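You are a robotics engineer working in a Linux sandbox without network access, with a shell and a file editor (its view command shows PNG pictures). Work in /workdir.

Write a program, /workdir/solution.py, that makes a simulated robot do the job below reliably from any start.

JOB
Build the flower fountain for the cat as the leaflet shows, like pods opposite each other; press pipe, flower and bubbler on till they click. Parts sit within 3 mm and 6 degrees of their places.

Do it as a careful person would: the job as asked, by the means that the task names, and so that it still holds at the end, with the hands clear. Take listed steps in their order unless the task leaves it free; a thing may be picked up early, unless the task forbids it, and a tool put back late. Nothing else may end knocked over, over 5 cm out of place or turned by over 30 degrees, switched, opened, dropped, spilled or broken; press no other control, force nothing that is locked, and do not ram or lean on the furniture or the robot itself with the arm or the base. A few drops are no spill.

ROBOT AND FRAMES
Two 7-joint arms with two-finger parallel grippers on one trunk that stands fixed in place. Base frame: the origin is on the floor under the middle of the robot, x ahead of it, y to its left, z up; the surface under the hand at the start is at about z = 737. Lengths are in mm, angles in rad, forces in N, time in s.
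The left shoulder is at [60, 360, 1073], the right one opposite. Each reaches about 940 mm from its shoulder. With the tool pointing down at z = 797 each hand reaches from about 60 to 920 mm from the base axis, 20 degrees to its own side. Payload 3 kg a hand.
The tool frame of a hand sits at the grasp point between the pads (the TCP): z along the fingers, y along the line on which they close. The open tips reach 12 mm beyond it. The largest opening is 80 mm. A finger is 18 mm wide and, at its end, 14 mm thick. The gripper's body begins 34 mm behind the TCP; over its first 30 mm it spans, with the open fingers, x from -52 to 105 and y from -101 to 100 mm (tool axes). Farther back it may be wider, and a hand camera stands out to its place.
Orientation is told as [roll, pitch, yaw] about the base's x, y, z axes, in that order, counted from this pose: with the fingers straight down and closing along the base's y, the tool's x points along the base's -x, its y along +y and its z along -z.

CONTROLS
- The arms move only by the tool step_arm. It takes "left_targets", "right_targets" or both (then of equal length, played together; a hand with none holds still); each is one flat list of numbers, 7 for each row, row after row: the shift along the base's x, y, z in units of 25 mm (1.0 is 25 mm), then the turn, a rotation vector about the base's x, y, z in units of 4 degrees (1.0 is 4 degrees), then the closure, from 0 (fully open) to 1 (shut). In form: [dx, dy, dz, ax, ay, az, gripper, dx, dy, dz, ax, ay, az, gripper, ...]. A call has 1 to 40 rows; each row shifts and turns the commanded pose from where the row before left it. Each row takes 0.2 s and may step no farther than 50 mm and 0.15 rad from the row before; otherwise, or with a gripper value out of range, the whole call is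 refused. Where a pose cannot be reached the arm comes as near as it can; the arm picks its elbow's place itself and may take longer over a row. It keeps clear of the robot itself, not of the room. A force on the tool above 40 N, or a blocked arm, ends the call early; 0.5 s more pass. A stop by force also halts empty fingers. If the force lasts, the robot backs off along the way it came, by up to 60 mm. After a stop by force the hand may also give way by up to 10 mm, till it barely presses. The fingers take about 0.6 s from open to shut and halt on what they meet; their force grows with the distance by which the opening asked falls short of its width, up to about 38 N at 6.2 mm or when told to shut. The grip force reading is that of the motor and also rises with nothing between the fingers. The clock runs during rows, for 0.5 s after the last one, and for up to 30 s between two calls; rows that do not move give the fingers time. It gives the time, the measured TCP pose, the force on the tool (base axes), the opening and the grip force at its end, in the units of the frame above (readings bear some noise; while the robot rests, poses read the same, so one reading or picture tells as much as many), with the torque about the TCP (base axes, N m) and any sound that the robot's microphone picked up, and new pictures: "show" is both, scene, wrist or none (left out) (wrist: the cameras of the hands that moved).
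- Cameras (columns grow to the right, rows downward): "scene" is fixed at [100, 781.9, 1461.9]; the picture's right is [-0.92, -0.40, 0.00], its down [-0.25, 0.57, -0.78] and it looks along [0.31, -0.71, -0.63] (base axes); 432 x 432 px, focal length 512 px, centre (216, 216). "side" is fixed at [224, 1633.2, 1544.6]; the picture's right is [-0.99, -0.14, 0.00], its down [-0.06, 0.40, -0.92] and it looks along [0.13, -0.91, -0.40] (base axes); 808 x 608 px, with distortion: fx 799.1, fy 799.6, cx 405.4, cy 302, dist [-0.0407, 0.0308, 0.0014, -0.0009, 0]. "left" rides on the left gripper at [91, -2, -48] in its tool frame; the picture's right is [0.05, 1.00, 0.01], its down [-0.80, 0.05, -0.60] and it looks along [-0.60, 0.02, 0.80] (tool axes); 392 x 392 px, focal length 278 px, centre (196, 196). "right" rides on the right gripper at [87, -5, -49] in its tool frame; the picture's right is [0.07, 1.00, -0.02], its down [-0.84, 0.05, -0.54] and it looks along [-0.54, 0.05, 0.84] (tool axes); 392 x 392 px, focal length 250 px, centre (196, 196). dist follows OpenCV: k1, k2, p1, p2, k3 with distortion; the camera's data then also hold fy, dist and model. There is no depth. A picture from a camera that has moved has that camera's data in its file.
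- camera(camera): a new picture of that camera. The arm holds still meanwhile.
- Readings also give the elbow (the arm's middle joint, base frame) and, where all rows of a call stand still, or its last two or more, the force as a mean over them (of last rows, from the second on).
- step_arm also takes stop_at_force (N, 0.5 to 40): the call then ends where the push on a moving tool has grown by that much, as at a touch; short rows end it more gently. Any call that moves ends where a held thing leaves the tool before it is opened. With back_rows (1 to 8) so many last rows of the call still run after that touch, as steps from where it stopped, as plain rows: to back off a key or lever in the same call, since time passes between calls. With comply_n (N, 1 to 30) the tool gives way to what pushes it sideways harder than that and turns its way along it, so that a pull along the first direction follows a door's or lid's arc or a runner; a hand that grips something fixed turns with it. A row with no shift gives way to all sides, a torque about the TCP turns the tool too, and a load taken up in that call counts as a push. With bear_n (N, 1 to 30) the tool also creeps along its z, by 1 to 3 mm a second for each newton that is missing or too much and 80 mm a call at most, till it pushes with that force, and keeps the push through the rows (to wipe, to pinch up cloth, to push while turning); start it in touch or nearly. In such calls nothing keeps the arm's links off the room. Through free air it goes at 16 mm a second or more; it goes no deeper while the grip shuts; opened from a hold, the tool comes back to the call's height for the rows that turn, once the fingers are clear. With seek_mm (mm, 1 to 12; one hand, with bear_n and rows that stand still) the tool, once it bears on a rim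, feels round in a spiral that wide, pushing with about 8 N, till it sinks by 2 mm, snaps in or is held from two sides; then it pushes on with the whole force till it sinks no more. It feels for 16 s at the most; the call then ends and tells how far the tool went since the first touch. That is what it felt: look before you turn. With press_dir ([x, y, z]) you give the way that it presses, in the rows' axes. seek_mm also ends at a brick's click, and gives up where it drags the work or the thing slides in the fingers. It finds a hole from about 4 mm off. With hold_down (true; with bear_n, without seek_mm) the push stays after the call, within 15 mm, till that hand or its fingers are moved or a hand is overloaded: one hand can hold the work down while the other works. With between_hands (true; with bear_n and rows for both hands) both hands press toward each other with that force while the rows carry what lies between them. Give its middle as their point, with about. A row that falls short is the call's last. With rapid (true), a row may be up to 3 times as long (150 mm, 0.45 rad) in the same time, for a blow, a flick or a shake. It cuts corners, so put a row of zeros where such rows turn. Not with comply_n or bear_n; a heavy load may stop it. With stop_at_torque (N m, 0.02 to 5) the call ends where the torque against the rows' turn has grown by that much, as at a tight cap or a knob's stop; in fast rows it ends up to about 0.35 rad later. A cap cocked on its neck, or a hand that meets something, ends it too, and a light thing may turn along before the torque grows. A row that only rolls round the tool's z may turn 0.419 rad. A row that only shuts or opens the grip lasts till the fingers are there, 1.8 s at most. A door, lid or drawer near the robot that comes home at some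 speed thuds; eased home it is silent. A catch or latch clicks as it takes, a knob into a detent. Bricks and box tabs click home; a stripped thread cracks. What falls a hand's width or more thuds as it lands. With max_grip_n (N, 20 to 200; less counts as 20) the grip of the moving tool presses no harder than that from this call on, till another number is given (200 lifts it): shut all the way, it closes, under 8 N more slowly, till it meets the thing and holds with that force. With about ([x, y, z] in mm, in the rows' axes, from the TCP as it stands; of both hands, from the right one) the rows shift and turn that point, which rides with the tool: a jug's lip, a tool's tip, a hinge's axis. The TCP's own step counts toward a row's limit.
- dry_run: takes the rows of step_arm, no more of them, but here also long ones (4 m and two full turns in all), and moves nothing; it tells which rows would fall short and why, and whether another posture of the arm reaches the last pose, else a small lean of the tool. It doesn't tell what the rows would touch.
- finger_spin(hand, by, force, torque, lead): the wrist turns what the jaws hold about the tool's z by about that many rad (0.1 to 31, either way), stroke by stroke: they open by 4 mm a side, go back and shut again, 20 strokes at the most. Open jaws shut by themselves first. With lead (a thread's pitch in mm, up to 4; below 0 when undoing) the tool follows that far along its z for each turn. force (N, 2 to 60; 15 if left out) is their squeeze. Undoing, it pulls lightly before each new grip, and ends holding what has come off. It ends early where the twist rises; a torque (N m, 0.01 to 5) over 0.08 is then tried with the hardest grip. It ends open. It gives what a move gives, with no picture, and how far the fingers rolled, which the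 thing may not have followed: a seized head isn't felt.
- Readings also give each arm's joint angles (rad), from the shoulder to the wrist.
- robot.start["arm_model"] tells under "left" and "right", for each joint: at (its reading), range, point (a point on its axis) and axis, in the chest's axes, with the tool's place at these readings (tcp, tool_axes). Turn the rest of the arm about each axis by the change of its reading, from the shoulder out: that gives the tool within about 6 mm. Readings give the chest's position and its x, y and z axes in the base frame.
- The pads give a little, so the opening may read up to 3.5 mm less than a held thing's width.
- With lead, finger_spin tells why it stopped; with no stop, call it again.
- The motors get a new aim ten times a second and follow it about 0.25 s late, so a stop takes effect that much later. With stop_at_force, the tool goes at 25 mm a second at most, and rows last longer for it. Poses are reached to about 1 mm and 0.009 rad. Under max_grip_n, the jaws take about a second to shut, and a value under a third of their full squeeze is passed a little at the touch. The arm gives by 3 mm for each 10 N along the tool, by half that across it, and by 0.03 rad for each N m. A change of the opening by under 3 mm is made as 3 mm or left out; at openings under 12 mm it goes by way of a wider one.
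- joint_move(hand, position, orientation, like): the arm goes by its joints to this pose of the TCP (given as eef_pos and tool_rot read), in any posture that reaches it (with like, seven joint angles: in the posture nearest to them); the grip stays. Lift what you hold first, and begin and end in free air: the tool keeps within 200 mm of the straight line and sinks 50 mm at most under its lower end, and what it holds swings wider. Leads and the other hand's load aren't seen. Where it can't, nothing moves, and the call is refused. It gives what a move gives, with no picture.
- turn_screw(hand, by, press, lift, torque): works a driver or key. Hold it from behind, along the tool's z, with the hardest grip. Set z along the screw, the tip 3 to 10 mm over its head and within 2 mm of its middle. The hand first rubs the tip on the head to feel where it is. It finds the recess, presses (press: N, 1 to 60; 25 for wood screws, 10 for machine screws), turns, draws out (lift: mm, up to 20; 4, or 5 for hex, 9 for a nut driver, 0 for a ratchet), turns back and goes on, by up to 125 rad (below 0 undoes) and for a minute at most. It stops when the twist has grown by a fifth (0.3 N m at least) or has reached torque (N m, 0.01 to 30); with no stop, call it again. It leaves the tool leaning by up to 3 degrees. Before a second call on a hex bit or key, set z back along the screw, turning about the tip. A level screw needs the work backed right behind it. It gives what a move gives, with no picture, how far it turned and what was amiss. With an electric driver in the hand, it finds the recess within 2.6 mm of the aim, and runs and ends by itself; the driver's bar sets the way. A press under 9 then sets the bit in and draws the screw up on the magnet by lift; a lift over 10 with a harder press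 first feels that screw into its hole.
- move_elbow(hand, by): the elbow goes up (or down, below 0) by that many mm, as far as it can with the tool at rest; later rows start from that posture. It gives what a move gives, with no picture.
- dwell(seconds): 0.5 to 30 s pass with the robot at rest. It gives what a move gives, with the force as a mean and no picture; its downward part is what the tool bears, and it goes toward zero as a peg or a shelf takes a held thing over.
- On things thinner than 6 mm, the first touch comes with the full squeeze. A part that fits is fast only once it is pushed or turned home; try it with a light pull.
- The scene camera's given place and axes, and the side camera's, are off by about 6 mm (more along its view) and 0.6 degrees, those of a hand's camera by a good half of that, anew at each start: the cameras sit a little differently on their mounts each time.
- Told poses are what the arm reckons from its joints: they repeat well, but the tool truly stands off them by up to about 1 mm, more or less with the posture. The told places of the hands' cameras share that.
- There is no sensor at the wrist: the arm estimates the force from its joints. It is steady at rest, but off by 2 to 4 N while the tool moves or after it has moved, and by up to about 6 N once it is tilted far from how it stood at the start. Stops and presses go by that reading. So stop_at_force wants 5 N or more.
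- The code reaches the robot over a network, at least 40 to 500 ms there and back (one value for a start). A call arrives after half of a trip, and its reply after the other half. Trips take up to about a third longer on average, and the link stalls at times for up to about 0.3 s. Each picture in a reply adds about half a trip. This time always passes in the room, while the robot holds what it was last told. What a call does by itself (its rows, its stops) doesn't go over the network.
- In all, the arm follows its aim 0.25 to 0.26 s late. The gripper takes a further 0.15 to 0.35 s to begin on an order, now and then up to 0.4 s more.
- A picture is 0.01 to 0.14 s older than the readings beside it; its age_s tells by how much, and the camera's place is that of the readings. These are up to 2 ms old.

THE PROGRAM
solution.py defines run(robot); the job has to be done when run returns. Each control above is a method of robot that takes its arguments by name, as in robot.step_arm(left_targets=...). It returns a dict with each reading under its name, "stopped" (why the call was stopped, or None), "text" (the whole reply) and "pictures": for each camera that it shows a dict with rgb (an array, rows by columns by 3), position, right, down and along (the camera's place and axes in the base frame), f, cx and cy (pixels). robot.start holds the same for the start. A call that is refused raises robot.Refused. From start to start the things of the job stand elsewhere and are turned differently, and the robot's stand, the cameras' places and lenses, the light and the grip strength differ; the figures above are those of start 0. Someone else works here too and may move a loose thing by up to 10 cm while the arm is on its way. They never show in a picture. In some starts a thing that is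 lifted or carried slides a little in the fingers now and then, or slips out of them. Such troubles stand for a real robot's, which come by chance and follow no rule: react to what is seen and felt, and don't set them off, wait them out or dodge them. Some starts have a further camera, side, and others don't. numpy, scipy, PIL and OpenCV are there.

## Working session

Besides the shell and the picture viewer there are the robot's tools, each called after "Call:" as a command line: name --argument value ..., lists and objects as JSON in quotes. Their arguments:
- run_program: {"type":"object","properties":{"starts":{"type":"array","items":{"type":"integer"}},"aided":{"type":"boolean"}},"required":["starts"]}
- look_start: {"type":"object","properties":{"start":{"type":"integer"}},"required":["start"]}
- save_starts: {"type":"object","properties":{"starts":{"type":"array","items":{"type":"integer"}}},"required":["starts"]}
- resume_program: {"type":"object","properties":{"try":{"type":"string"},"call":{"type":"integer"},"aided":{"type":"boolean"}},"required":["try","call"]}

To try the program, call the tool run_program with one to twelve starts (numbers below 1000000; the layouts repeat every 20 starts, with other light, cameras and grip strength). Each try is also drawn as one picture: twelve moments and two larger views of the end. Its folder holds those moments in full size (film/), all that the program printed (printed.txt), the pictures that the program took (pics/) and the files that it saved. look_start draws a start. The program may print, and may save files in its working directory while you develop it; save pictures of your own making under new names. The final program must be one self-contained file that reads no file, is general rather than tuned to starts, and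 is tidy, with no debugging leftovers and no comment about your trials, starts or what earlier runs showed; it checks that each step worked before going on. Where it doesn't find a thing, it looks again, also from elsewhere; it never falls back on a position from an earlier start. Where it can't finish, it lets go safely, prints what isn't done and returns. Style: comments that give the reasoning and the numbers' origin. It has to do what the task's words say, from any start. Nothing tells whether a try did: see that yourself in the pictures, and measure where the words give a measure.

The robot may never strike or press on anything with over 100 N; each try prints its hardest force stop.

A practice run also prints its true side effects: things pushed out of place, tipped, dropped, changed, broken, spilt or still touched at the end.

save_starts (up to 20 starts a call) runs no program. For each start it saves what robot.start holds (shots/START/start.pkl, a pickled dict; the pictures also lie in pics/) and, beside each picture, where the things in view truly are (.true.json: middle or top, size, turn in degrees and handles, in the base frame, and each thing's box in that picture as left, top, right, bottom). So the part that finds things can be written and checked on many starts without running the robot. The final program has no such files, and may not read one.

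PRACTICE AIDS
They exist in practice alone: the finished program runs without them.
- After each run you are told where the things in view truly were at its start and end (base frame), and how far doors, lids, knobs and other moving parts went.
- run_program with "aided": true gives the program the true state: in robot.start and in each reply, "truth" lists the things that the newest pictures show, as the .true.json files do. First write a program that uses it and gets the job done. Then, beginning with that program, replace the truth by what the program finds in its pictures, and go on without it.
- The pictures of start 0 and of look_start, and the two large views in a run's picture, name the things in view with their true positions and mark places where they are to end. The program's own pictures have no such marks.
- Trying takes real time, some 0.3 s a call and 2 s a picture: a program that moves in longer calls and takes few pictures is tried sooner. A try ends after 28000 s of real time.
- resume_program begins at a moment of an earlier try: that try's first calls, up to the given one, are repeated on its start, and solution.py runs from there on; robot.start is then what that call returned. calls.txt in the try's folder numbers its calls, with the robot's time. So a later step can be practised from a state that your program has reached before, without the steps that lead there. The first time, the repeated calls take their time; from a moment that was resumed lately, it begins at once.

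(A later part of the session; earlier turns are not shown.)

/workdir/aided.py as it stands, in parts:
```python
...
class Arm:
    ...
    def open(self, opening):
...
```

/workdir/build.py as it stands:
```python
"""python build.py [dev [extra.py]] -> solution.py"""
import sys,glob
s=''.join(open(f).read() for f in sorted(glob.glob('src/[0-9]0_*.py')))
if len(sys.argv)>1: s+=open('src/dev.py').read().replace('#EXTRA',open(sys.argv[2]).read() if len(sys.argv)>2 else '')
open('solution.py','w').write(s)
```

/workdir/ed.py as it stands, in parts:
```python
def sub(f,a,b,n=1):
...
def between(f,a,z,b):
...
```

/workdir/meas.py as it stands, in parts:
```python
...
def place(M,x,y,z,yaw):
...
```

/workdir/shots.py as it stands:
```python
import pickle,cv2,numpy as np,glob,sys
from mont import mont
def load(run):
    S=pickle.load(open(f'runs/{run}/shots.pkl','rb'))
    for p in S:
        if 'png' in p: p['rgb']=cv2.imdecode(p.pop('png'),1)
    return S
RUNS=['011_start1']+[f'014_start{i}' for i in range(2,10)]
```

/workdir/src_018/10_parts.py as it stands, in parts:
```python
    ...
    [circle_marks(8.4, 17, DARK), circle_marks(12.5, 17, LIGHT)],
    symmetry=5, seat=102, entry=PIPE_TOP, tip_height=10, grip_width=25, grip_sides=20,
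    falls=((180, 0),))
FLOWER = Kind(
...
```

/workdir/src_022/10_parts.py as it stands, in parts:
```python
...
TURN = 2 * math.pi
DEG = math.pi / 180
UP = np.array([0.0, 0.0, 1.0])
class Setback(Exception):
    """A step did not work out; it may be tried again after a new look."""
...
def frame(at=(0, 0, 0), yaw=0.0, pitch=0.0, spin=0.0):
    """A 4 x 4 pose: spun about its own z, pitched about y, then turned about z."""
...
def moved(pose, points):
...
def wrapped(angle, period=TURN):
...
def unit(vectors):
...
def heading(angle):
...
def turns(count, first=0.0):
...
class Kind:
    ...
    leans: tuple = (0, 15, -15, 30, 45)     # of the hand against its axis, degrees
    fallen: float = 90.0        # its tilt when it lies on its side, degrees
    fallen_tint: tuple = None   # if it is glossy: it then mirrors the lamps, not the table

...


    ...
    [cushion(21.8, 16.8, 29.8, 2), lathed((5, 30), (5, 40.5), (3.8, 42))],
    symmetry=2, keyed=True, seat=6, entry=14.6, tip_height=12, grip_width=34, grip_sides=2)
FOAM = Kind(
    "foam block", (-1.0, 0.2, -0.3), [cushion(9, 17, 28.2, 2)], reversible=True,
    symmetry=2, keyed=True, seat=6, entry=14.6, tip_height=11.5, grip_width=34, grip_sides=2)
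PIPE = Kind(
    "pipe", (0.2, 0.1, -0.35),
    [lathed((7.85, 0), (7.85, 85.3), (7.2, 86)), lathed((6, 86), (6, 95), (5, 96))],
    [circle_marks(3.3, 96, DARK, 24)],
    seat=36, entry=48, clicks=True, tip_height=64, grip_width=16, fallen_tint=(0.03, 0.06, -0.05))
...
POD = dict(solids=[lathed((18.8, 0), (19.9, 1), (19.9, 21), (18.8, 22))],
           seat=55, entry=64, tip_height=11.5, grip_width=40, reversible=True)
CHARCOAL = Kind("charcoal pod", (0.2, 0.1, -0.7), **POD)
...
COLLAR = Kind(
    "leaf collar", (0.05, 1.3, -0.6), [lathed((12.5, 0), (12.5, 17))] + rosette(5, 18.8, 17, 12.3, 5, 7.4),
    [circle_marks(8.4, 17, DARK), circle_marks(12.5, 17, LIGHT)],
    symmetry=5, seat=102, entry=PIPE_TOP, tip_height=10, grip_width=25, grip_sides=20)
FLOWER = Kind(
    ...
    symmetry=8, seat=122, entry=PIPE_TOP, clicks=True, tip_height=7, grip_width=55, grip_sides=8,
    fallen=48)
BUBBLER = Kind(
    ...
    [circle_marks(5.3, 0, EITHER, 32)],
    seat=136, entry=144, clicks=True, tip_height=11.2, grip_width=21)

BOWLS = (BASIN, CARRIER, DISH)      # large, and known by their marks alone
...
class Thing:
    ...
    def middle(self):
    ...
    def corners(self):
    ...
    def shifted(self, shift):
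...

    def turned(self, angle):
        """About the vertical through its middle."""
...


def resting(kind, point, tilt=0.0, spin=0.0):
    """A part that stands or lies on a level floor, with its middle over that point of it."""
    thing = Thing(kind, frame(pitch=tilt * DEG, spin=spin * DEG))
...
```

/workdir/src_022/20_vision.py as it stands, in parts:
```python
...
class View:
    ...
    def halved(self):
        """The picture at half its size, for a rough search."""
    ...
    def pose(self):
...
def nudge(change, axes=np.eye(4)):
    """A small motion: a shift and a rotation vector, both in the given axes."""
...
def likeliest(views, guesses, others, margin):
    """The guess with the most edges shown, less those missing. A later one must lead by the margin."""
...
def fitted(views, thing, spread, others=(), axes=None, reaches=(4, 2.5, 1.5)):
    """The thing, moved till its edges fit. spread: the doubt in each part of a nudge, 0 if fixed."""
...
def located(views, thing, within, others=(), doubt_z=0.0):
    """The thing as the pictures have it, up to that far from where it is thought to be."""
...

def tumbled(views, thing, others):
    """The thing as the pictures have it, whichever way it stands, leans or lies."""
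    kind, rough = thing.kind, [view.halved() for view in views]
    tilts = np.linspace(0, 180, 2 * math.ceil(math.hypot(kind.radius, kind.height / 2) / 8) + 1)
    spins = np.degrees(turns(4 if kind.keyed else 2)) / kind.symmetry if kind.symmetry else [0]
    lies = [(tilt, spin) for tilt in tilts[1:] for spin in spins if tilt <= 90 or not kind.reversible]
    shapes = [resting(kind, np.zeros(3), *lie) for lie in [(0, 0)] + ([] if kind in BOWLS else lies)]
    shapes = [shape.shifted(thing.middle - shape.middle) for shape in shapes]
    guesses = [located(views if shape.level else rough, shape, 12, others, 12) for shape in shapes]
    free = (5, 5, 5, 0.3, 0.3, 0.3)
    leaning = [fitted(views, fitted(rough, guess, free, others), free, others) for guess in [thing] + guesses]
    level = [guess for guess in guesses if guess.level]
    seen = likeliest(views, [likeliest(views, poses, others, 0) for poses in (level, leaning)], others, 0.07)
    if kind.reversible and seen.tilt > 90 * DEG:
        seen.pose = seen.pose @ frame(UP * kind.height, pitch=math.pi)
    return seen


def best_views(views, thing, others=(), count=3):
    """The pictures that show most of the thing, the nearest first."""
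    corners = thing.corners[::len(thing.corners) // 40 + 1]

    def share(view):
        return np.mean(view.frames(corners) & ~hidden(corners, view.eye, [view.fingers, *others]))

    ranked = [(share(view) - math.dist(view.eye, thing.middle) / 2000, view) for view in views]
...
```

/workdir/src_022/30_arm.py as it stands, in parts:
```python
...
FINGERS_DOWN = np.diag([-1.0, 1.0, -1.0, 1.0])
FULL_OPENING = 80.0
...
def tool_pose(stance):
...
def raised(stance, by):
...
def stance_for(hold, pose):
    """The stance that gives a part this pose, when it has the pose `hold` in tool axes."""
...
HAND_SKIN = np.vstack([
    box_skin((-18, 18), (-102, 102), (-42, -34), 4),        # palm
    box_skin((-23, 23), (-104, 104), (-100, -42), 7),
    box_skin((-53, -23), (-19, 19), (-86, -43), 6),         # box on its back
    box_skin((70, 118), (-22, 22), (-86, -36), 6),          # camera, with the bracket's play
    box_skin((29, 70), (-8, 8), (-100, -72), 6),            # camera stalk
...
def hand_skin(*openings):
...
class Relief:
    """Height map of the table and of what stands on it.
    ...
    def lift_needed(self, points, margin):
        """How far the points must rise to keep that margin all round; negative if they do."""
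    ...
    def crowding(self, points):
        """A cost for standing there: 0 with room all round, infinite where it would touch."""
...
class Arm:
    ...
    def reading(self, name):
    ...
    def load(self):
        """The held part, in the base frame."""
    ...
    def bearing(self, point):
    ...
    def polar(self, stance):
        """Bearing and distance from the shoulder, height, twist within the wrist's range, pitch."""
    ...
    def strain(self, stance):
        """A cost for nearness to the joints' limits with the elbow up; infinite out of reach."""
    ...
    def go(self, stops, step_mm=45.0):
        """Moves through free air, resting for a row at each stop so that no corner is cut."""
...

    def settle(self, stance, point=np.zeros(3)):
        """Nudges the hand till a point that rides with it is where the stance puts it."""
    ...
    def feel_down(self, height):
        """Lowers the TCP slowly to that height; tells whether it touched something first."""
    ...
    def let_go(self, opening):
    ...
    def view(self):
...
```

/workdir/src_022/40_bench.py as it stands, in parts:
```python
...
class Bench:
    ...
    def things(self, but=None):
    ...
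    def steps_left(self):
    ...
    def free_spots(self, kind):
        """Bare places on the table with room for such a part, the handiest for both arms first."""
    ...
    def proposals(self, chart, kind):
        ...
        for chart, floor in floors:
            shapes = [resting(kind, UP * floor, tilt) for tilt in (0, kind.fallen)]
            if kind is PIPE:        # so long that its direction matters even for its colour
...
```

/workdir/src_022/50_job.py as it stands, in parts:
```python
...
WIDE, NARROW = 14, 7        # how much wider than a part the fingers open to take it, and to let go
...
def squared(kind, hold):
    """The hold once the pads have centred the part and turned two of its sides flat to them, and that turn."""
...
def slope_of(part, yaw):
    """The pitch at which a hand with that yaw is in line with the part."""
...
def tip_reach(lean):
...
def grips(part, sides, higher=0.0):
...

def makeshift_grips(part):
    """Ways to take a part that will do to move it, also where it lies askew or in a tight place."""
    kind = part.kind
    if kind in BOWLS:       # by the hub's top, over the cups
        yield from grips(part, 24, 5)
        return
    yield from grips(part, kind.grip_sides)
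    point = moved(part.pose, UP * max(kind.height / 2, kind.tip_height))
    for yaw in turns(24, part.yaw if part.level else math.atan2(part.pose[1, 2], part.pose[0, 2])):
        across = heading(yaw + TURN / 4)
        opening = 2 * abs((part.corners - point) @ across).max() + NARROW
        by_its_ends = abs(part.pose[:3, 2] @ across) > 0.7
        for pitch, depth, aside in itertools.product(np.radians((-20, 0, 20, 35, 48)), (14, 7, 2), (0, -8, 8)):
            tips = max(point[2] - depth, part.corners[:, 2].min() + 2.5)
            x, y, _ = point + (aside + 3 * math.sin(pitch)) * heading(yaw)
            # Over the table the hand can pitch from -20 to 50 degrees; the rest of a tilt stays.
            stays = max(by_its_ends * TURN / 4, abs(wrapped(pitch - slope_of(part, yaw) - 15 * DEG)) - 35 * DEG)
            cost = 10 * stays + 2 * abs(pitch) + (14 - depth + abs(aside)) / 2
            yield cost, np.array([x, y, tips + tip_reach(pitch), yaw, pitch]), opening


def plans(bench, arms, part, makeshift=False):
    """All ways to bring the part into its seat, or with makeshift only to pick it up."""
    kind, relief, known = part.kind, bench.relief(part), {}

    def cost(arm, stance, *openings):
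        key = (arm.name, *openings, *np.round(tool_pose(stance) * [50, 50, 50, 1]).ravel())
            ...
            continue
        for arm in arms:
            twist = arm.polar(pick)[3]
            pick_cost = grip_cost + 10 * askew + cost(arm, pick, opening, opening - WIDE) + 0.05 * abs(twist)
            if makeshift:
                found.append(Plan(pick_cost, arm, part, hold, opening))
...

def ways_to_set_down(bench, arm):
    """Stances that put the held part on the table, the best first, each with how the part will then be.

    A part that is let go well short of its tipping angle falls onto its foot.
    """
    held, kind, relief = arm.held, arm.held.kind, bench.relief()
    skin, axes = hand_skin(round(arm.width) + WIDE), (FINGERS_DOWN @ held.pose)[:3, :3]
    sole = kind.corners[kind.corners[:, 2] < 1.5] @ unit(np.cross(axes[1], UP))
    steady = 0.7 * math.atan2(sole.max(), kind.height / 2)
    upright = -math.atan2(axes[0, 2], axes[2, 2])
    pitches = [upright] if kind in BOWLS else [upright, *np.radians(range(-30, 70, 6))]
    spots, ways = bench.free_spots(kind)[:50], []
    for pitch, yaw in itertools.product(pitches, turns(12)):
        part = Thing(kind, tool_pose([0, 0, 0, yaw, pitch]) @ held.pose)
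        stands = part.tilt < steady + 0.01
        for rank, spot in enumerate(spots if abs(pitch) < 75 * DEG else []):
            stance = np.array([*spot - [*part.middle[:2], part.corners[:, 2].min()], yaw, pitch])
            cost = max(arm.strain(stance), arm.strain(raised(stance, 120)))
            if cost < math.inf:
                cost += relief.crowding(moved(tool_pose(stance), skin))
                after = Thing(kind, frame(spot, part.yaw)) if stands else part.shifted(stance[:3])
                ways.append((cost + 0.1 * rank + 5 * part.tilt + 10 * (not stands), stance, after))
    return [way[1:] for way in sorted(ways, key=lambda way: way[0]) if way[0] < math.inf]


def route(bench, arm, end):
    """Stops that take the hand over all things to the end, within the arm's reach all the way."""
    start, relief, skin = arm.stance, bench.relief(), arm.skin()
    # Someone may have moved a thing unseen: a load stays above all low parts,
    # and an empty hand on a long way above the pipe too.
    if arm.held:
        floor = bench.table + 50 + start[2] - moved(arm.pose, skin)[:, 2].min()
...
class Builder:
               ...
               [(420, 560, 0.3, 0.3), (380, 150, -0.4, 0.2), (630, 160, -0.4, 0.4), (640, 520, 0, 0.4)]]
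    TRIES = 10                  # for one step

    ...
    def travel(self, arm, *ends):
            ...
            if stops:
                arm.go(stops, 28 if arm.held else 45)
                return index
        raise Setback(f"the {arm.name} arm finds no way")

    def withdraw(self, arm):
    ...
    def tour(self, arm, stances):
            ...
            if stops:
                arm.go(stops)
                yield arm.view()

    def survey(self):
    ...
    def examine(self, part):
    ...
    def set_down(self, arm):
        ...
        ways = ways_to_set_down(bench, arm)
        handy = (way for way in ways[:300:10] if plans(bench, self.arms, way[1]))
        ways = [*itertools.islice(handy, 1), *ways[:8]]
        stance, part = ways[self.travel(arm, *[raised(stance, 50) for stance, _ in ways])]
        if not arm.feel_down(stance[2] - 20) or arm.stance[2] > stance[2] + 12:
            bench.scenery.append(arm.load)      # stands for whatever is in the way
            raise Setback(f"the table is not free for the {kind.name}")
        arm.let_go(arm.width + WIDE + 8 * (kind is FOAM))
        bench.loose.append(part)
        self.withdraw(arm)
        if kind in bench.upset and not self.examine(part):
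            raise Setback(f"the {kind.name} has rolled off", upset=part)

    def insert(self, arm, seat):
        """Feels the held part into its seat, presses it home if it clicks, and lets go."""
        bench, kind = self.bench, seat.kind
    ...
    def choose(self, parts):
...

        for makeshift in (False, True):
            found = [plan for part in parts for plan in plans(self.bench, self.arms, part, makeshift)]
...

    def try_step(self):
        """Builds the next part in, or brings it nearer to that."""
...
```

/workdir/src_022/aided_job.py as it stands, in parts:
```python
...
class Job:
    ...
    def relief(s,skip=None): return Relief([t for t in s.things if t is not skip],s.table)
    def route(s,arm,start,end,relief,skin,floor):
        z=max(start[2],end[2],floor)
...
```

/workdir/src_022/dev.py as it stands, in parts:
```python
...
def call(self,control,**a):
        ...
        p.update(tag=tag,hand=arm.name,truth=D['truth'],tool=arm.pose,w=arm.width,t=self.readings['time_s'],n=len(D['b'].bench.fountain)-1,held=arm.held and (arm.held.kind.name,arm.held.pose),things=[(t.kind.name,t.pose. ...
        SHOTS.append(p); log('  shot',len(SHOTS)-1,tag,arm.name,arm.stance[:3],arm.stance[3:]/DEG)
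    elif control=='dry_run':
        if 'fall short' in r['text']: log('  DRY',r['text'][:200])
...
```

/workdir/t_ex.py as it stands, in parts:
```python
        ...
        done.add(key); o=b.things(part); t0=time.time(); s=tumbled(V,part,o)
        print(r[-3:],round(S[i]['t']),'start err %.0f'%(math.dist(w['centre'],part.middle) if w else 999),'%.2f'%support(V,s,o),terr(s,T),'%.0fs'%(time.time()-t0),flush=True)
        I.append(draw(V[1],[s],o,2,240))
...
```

View /workdir/v/m.png

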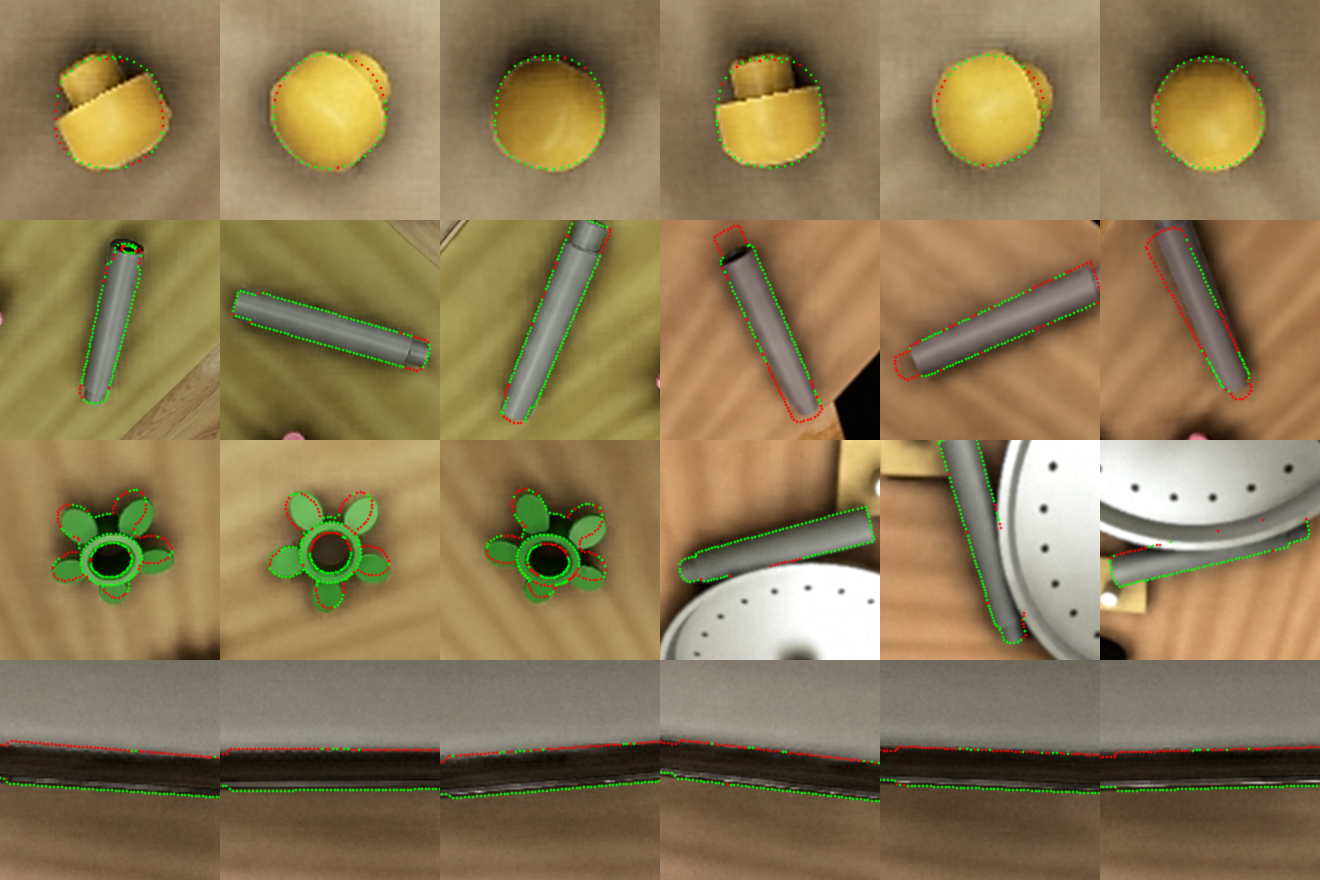

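```bash
cd /workdir && cat ed.py && cat > e.py <<'E'
from ed import *
sub(P,'''    fallen: float = 90.0        # its tilt when it lies on its side, degrees
''','''    lies: tuple = (90,)         # its tilts when it has fallen over, degrees
    steady: float = 5.0         # let go at a tilt up to this, it falls onto its foot
''')
sub(P,'''    symmetry=2, keyed=True, seat=6, entry=14.6, tip_height=12, grip_width=34, grip_sides=2)''',
'''    symmetry=2, keyed=True, seat=6, entry=14.6, tip_height=12, grip_width=34, grip_sides=2, steady=28)''')
sub(P,'''tip_height=11.5, grip_width=34, grip_sides=2)''','''tip_height=11.5, grip_width=34, grip_sides=2, steady=23)''')
sub(P,'''grip_width=40, reversible=True)''','''grip_width=40, reversible=True, steady=42)''')
sub(P,'''tip_height=10, grip_width=25, grip_sides=20)''','''tip_height=10, grip_width=25, grip_sides=20,
    lies=(180,), steady=80)''')
sub(P,'''    fallen=48)''','''    lies=(48, 180), steady=30)''')
sub(P,'''tip_height=11.2, grip_width=21)''','''tip_height=11.2, grip_width=21, lies=(57, 90, 127, 180), steady=9)''')
sub(B,"for tilt in (0, kind.fallen)]","for tilt in (0, kind.lies[0])]")
between(V,'def tumbled(','def best_views(','''def tumbled(views, thing, others):
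    """The thing as the pictures have it, whichever way it stands, leans or lies."""
    kind, rough = thing.kind, [view.halved() for view in views]
    free = (5, 5, 5, 0.3, 0.3, 0.3)
    spins = np.degrees(turns(4 if kind.keyed else 2)) / kind.symmetry if kind.symmetry else [0]

    def guesses(pictures, near, within, tilts):
        lies = [(tilt, spin) for tilt in tilts for spin in spins
                if kind not in BOWLS and (tilt <= 90 or not kind.reversible)]
        shapes = [resting(kind, np.zeros(3), *lie) for lie in [(0, 0)] + lies]
        return [located(pictures, shape.shifted(near.middle - shape.middle), within, others, within)
                for shape in shapes]

    tilts = np.linspace(0, 180, 2 * math.ceil(math.hypot(kind.radius, kind.height / 2) / 8) + 1)[1:]
    leaning = likeliest(views, [fitted(views, fitted(rough, guess, free, others), free, others)
                                for guess in [thing] + guesses(rough, thing, 12, tilts)], others, 0)
    # That gives its place. Which way up it is takes the full pictures, and on a level floor it has few.
    settled = likeliest(views, guesses(views, leaning, 7, kind.lies), others, 0)
    leaning = likeliest(views, [fitted(views, guess, free, others)
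                                for guess in (leaning, leaning.upended(), settled)], others, 0)
    seen = likeliest(views, [settled, leaning], others, 0.07)
    return seen.upended() if kind.reversible and seen.tilt > 90 * DEG else seen


''')
sub(P,'''    def turned(self, angle):''','''    def upended(self):
        return Thing(self.kind, self.pose @ frame(UP * self.kind.height, math.pi, math.pi))

    def turned(self, angle):''')
E
python e.py && python t_ex.py 023 2>&1 | cut -c1-110
```

```text
def sub(f,a,b,n=1):
    f='src/'+f; s=open(f).read(); assert s.count(a)>=1,(f,a[:60]); assert n==0 or s.count(a)==n,(s.count(a),a[:60]); open(f,'w').write(s.replace(a,b))
def between(f,a,z,b):
    f='src/'+f; s=open(f).read(); i=s.index(a); j=s.index(z,i+1); open(f,'w').write(s[:i]+b+s[j:])
P,V,A,B,J='10_parts.py','20_vision.py','30_arm.py','40_bench.py','50_job.py'
Still running in the background as job /tmp/bash_jobs.1000/ae8be4127a46 (pid 7791).
```

```bash
cd /workdir && cat > e.py <<'E'
from ed import *
sub(A,'''    def settle(self, stance''','''    def lift_elbow(self):
        """Left to itself the elbow drifts aside and down, till the forearm meets things."""
        wrist = moved(self.pose, -self.WRIST_BACK * UP)
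        aside = (self.reading("elbow") - self.shoulder) @ heading(self.bearing(wrist) + TURN / 4)
        if abs(aside) > 60:
            self.link.call("move_elbow", hand=self.name, by=300)

    def settle(self, stance''')
sub(J,'''                arm.go(stops, 28 if arm.held else 45)
                return index''','''                arm.go(stops, 28 if arm.held else 45)
                if not arm.held:
                    arm.lift_elbow()
                return index''')
sub(J,'''                arm.go(stops)
                yield arm.view()''','''                arm.go(stops)
                arm.lift_elbow()
                yield arm.view()''')
between(J,'def makeshift_grips(','def plans(','''def makeshift_grips(part):
    """Ways to take a part that will do to move it, also where it lies askew or in a tight place."""
    kind, floor = part.kind, part.corners[:, 2].min()
    if kind in BOWLS:       # by the hub's top, over the cups
        yield from grips(part, 24, 5)
        return
    yield from grips(part, kind.grip_sides)
    relief, handiest = Relief([part], floor), max(kind.height / 2, kind.tip_height)
    heights = [handiest] + [6, 32, 88] * (kind is PIPE)
    yaws = turns(24, part.yaw if part.level else math.atan2(part.pose[1, 2], part.pose[0, 2]))
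    for height, yaw in itertools.product(heights, yaws):
        point, across = moved(part.pose, UP * height), heading(yaw + TURN / 4)
        opening = 2 * abs((part.corners - point) @ across).max() + NARROW
        by_its_ends = abs(part.pose[:3, 2] @ across) > 0.7
        for pitch, depth, aside in itertools.product(np.radians((-20, 0, 20, 35, 48)), (14, 7, 2), (0, -8, 8)):
            x, y, _ = point + (aside + 3 * math.sin(pitch)) * heading(yaw)
            stance = np.array([x, y, max(point[2] - depth, floor + 2.5) + tip_reach(pitch), yaw, pitch])
            if opening > FULL_OPENING or relief.lift_needed(moved(tool_pose(stance), HAND_SKIN), 3) > -1:
                continue
            # Over the table the hand can pitch from -20 to 50 degrees; the rest of a tilt stays.
            stays = max(by_its_ends * TURN / 4, abs(wrapped(pitch - slope_of(part, yaw) - 15 * DEG)) - 35 * DEG)
            unsure = (14 - depth + abs(aside)) / 2 + abs(height - handiest) / 8
            yield 10 * stays + 2 * abs(pitch) + unsure, stance, opening


''')
between(J,'def ways_to_set_down(','def route(','''def ways_to_set_down(bench, arm):
    """Stances that put the held part on the table, the best first, each with how the part will then be.

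    What can't be stood up in one go is laid at the smallest tilt at which it rests.
    """
    held, kind, relief = arm.held, arm.held.kind, bench.relief()
    skin, axes = hand_skin(round(arm.width) + WIDE), (FINGERS_DOWN @ held.pose)[:3, :3]
    upright = -math.atan2(axes[0, 2], axes[2, 2])
    pitches = [upright] if kind in BOWLS else [upright, *np.radians(range(-30, 85, 6))]
    spots, ways = bench.free_spots(kind)[:50], []
    for pitch, yaw in itertools.product(pitches, turns(12)):
        tool = tool_pose([0, 0, 0, yaw, pitch])
        part, hand = Thing(kind, tool @ held.pose), moved(tool, skin)
        tilt, lowest = part.tilt / DEG, np.append(part.middle[:2], part.corners[:, 2].min())
        rests = 0 if tilt <= kind.steady else min(kind.lies, key=lambda lie: abs(lie - tilt))
        righting = (tilt - rests) * DEG * unit(np.cross(part.pose[:3, 2], UP))
        after = Thing(kind, nudge([0, 0, 0, *righting]) @ part.pose)
        # To get over its edge the collar needs so level a hand that it is let go a little over the table.
        hover = np.clip(lowest[2] - hand[:, 2].min() + 4, 0, 30) * (kind is COLLAR)
        points = np.vstack([hand, part.corners[::4] + 6 * UP])
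        for rank, spot in enumerate(spots if abs(pitch) < 85 * DEG else []):
            stance = np.array([*spot - lowest + hover * UP, yaw, pitch])
            cost = max(arm.strain(stance), arm.strain(raised(stance, 120)))
            if cost < math.inf:
                cost += relief.crowding(points + stance[:3]) + 0.1 * rank + 0.3 * hover
                cost += 10 * (rests > 0) + 0.1 * rests + 0.12 * abs(tilt - rests)
                ways.append((cost, stance, after.laid(spot)))
    return [way[1:] for way in sorted(ways, key=lambda way: way[0]) if way[0] < math.inf]


''')
between(P,'def resting(','\n\n\n','''def resting(kind, point, tilt=0.0, spin=0.0):
    return Thing(kind, frame(pitch=tilt * DEG, spin=spin * DEG)).laid(point)''')
sub(P,'''    def upended(self):''','''    def laid(self, point):
        """On a level floor, with its middle over that point of it."""
        return self.shifted(point - [*self.middle[:2], self.corners[:, 2].min()])

    def upended(self):''')
between(J,'''        stance, part = ways[self.travel''','''    def insert(''','''        stance, part = ways[self.travel(arm, *[raised(stance, 50) for stance, _ in ways])]
        room = moved(tool_pose(stance), HAND_SKIN)[:, 2].min() - bench.table
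        if arm.feel_down(stance[2] - min(20, room - 1)) and arm.stance[2] > stance[2] + 12:
            bench.scenery.append(arm.load)      # stands for whatever is in the way
            raise Setback(f"the table is not free for the {kind.name}")
        arm.let_go(arm.width + WIDE + 8 * (kind is FOAM))
        bench.loose.append(part)
        self.withdraw(arm)
        if kind in bench.upset and not self.examine(part):
            raise Setback(f"the {kind.name} has rolled off", upset=bench.mirages.pop())

''')
between(J,'''        for makeshift in (False, True):''','''    def try_step''','''        # Straight to its seat; else to a better place; else its nearest neighbour out of the way.
        neighbours = sorted((thing for thing in self.bench.loose if thing not in parts),
                            key=lambda thing: math.dist(thing.middle, parts[0].middle) - thing.kind.radius)
        close = [thing for thing in neighbours[:1]
                 if math.dist(thing.middle, parts[0].middle) < thing.kind.radius + 50]
        for movable, makeshift in ((parts, False), (parts, True), (close, True)):
            found = [plan for part in movable for plan in plans(self.bench, self.arms, part, makeshift)]
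            if found:
                return min(found, key=merit)
        self.bench.mirages += parts
        raise Setback(f"no hand can get at the {parts[0].kind.name}")

''')
sub('dev.py',"arm.stance[3:]/DEG)\n    elif","arm.stance[3:]/DEG,'J',arm.reading('joint angles')[:3])\n    elif control=='move_elbow': log('  ELBOW',a['hand'],r[a['hand']+'_joint angles'],r[a['hand']+'_elbow'],r['stopped'] or '')\n    elif")
E
python e.py; cat /tmp/bash_jobs.1000/ae8be4127a46/stdout
```

```text
def sub(f,a,b,n=1):
    f='src/'+f; s=open(f).read(); assert s.count(a)>=1,(f,a[:60]); assert n==0 or s.count(a)==n,(s.count(a),a[:60]); open(f,'w').write(s.replace(a,b))
def between(f,a,z,b):
    f='src/'+f; s=open(f).read(); i=s.index(a); j=s.index(z,i+1); open(f,'w').write(s[:i]+b+s[j:])
P,V,A,B,J='10_parts.py','20_vision.py','30_arm.py','40_bench.py','50_job.py'
```

```bash
tail -n +6 /tmp/bash_jobs.1000/ae8be4127a46/stdout | sed -E 's/start err/e/; s/ +/ /g; s/dyaw -?0.0 //'
```

```text
144 374 e 4 0.71 pipe err [-0.3 0. -0.2] tilt 102/102 49s
144 536 e 1 0.84 pipe err [-0.5 -0.2 -2.1] tilt 180/180 46s
144 657 e 4 0.79 pipe err [-0.1 0.1 -2. ] tilt 180/180 46s
148 1248 e 999 0.81 bubbler at [613.2 2.1 765.3] yaw 180 tilt 180 10s
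148 1319 e 999 0.80 bubbler at [510.1 23.6 765.3] yaw 180 tilt 180 6s
149 1618 e 2 0.76 bubbler err [-0.2 0.2 2.1] tilt 127/127 6s
149 1721 e 2 0.76 bubbler err [-0.3 0.2 2.3] tilt 127/127 9s
149 1916 e 12 0.79 bubbler err [0. 0.4 1.5] tilt 180/180 6s
160 1551 e 8 0.91 bubbler err [ 0.1 0.1 -0.7] tilt 57/57 10s
160 1672 e 13 0.91 bubbler err [ 0. -0.3 -0.9] tilt 57/57 9s
160 1741 e 3 0.93 bubbler err [ 0. -0.2 -0.8] tilt 57/57 10s
160 2141 e 1 0.86 bubbler err [ 0.1 -0. -0.6] tilt 90/90 10s
161 425 e 26 0.59 pipe err [0.4 0.5 0. ] tilt 114/115 37s
161 502 e 43 0.62 pipe err [ 1.2 -0.5 0. ] tilt 90/90 34s
161 686 e 10 0.77 pipe err [ 0.1 -0. 0.4] tilt 90/90 46s
161 1671 e 5 0.90 bubbler err [ 0.7 -0.4 -0.5] tilt 90/90 7s
161 1722 e 1 0.92 bubbler err [0.4 0.4 0.8] tilt 57/58 8s
162 448 e 4 0.69 pipe err [-0.6 -0.3 -0.4] tilt 96/96 23s
162 1099 e 11 0.65 pipe err [-0.6 0.1 -0.8] tilt 96/96 23s
163 672 e 1 0.83 drinking err [ 0.5 0.4 -0.3] dyaw 2.6 tilt 34/34 1s
163 990 e 999 0.75 bubbler at [464.2 -68.2 765.7] yaw 180 tilt 180 6s
163 1056 e 8 0.75 bubbler err [ 0. -0.1 0. ] tilt 180/180 6s
165 1030 e 999 0.83 leaf collar at [703.3 109.9 764.3] yaw -153 tilt 180 38s
165 1128 e 30 0.33 leaf col err [-12. -4. 0.9] dyaw -35.2 tilt 180/180 35s
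165 1208 e 3 0.83 leaf col err [-0.1 -0.2 0.5] dyaw -0.2 tilt 180/180 35s
165 1306 e 27 0.80 leaf col err [-0.2 -0.7 1. ] dyaw -0.5 tilt 180/180 34s
165 1445 e 3 0.87 leaf col err [-0.3 -0.5 0.2] dyaw -0.3 tilt 180/180 31s
165 1696 e 2 0.78 leaf col err [0.1 0.2 1.1] dyaw -0.3 tilt 180/180 37s
165 2103 e 2 0.82 leaf col err [ 0.1 -0. 0.8] dyaw -0.2 tilt 180/180 36s
```

```bash
cd /workdir && cat > t_rel.py <<'E'
"""python t_rel.py RUN:t ... : plan relays from the state after the examine before t"""
from vt import *
class R: pass
Arm.reaches=lambda s,x:True
for a in sys.argv[1:]:
    r,t=a.split(':'); A=load(r); S=[p for p in A if p['tag']=='examine' and p['t']<float(t)+1.5][-3:]
    V=[view(p) for p in S]; b=bench(S[0]); part=[x for x in b.loose if x.kind is b.steps_left[0]][0]
    part.pose=tumbled(V,part,b.things(part)).pose
    ro=R(); ro.start=pickle.load(open('shots/0/start.pkl','rb')); s=Builder(ro); s.bench=b
    b.extent=cv2.convexHull(np.float32([q[:2,3] for k,q in [p for p in A if p['tag']=='try_step'][0]['things']]))
    for n in range(5):
        t0=time.time()
        try: p=s.choose([t for t in b.loose if t.kind is part.kind])
        except Setback as e: print(r,e); break
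        a=p.arm; k=p.part.kind; pick=stance_for(p.hold,p.part.pose)
        print(r[-3:],k.name,'tilt %.0f'%(p.part.tilt/DEG),p.part.middle,a.name,'cost %.1f'%p.cost,pick[3:]/DEG,'along %.0f'%moved(np.linalg.inv(p.part.pose),pick[:3])[2],'%.0fs'%(time.time()-t0),end=' ')
        if p.turn is not None: print('SEAT'); break
        a.held=Thing(k,squared(k,p.hold)[0]); b.loose.remove(p.part); a.link.readings[a.name+'_width']=p.opening-9
        W=ways_to_set_down(b,a)
        if not W: print('NO WAY'); break
        print('->',len(W),W[0][0][:3],W[0][0][3:]/DEG,'%.0fs'%(time.time()-t0)); b.loose.append(W[0][1])
E
(python t_rel.py 023_start162:456 023_start144:543 023_start165:1038 > /tmp/o1 2>&1 &) ; python t_rel.py 023_start160:2028 023_start149:1925 ; python t_plan.py 2 5 8 15; sleep 45; cat /tmp/o1
```

```text
160 bubbler tilt 90 [450.1  92.7 758.2] right cost 8.3 [ -0.3 -20. ] along 12 2s -> 4806 [451.3  92.2 765.9] [60. 12.] 8s
160 bubbler tilt 57 [450.   90.  758.8] right cost 3.8 [ 60. -12.] along 26 0s SEAT
149 bubbler tilt 180 [473.  -39.6 743.5] left cost 20.0 [-120.  -20.] along 4 2s -> 4790 [483.6 -30.  748.5] [ 0. 24.] 8s
149 bubbler tilt 127 [480.  -30.  743.3] left cost 13.0 [ -0. -20.] along 9 2s -> 3605 [480.8 -30.  747.9] [0. 6.] 9s
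149 bubbler tilt 90 [480.  -30.  741.8] left cost 6.6 [ -0. -20.] along 12 2s -> 5059 [481.  -28.3 748.2] [60. 12.] 9s
149 bubbler tilt 57 [480.  -30.  741.8] left cost 1.1 [-120.   42.] along 25 0s SEAT
2 pu:r0/-0 fo:l1/-0 fo:l7/-0 RELAY4151,30[420. -30.] fo:r1/-0 pi:r0/-0 fi:l5/43 ch:r0/-0 re:r0/-0 ch:l2/-15 re:l0/-0 dr:r1/-0 le:r1/-0 fl:l0/-0 bu:r2/-15 14s
5 pu:r0/-0 fo:r1/-0 fo:r2/-0 pi:r0/-0 fi:l3/43 RELAY61,2[660. 268.] fi:r10/43 ch:r0/-0 re:r2/-0 ch:r2/-0 re:l2/-15 dr:r0/-0 le:l2/-15 fl:r0/-0 bu:r0/-0 4s
8 pu:l2/-0 fo:l1/-0 fo:l1/-0 pi:r1/-15 fi:r9/43* ch:r0/-0 re:l0/-0 ch:l0/-0 re:r3/30 RELAY5804,30[511.3  30.8] re:l2/-15 dr:l1/-0 le:l1/-0 fl:l0/-0 bu:l0/-0 24s
15 pu:l0/-0 fo:l1/-0 fo:r3/20 RELAY4007,30[510.  -59.1] fo:l1/0 pi:r1/-15 fi:l9/43 ch:l1/-0 re:l0/-0 ch:l1/-0 re:l0/-0 dr:l1/15 le:l1/-0 fl:l0/-0 bu:r1/15 13s
162 pipe tilt 96 [ 575.4 -453.3  752.6] right cost 23.2 [177.2 -20. ] along 32 1s -> 4284 [411.7  44.4 762.6] [120. -12.] 8s
162 pipe tilt 90 [420.   30.  749.3] right cost 9.0 [105. -20.] along 65 1s -> 6344 [415.5  37.8 806.4] [120.  70.] 8s
162 pipe tilt 0 [420.   30.  789.5] right cost 0.0 [53.2  0. ] along 76 0s SEAT
144 pipe tilt 180 [479.5 -30.2 783.9] left cost 21.2 [-61.7  48. ] along 63 3s -> 3836 [467.1 -22.6 757.6] [150. -18.] 9s
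144 pipe tilt 90 [480.  -30.  745.1] right cost 7.0 [-30. -20.] along 65 1s -> 7641 [480.  -21.  802.3] [90. 70.] 7s
144 pipe tilt 0 [480.  -30.  785.2] right cost 0.0 [45. -0.] along 76 0s SEAT
165 leaf collar tilt 180 [703.3 109.9 755.8] left cost 19.9 [-62.7 -20. ] along 0 1s -> 7213 [547.2 124.2 801.6] [30. 84.] 6s
165 leaf collar tilt 0 [540. 120. 755.] right cost 0.5 [48. -0.] along 22 0s SEAT
```

```bash
cd /workdir && cat > e.py <<'E'
from ed import *
sub(J,'''        for arm in arms:
            twist = arm.polar(pick)[3]
            pick_cost = grip_cost + 10 * askew + cost(arm, pick, opening, opening - WIDE) + 0.05 * abs(twist)
''','''        closed = min(opening - WIDE, np.ptp(moved(held, kind.corners)[:, 1]))
        sweep = np.linspace(closed, opening, math.ceil((opening - closed) / 14.5) + 1)
        for arm in arms:
            twist = arm.polar(pick)[3]
            pick_cost = grip_cost + 10 * askew + cost(arm, pick, *sweep) + 0.05 * abs(twist)
''')
sub(J,'''        handy = (way for way in ways[:300:10] if plans(bench, self.arms, way[1]))
        ways = [*itertools.islice(handy, 1), *ways[:8]]
''','''
        def onward_cost(way):
            return min((plan.cost for plan in plans(bench, self.arms, way[1])), default=math.inf)

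        if kind is bench.steps_left[0]:
            ways = sorted(ways[:300:15], key=onward_cost)[:2] + ways
''')
sub(J,"for stance, _ in ways])]","for stance, _ in ways[:10]])]")
E
python e.py; python t_rel.py 023_start162:456
```

```text
162 drinking dish tilt 0 [ 567.9 -359.3  756. ] right cost 0.0 [-7.2 -0. ] along 36 1s -> 64 [ 450.  -270.   777.5] [ 0. -0.] 2s
162 pipe tilt 96 [ 575.4 -453.3  752.6] right cost 11.4 [-167.8  -20. ] along 64 1s -> 6671 [416.6  35.9 805.7] [120.   76.2] 7s
162 pipe tilt 0 [420.   30.  789.5] right cost 0.0 [39.9  0. ] along 76 0s SEAT
```

```bash
cd /workdir && cat > e.py <<'E'
from ed import *
sub(J,"sorted(ways[:300:15], key=onward_cost)[:2] + ways","sorted(ways[:300:min(13, len(ways) // 20 + 1)], key=onward_cost)[:2] + ways")
sub(J,"TRIES = 10 ","TRIES = 14 ")
E
python e.py; python t_plan.py 5; sed -i 's/PDROP=0.7; ONLY=.*/PDROP=1.0; ONLY=(PIPE,BUBBLER)/' x_drop.py && python build.py dev x_drop.py
```

```text
5 pu:r0/-0 fo:r1/-0 fo:r2/-0 pi:r0/-0 fi:l3/43 RELAY61,2[660. 268.] fi:r10/43 ch:r0/-0 re:r2/-0 ch:r2/-0 re:l2/-15 dr:r0/-0 le:l2/-15 fl:r0/-0 bu:r0/-0 4s
```

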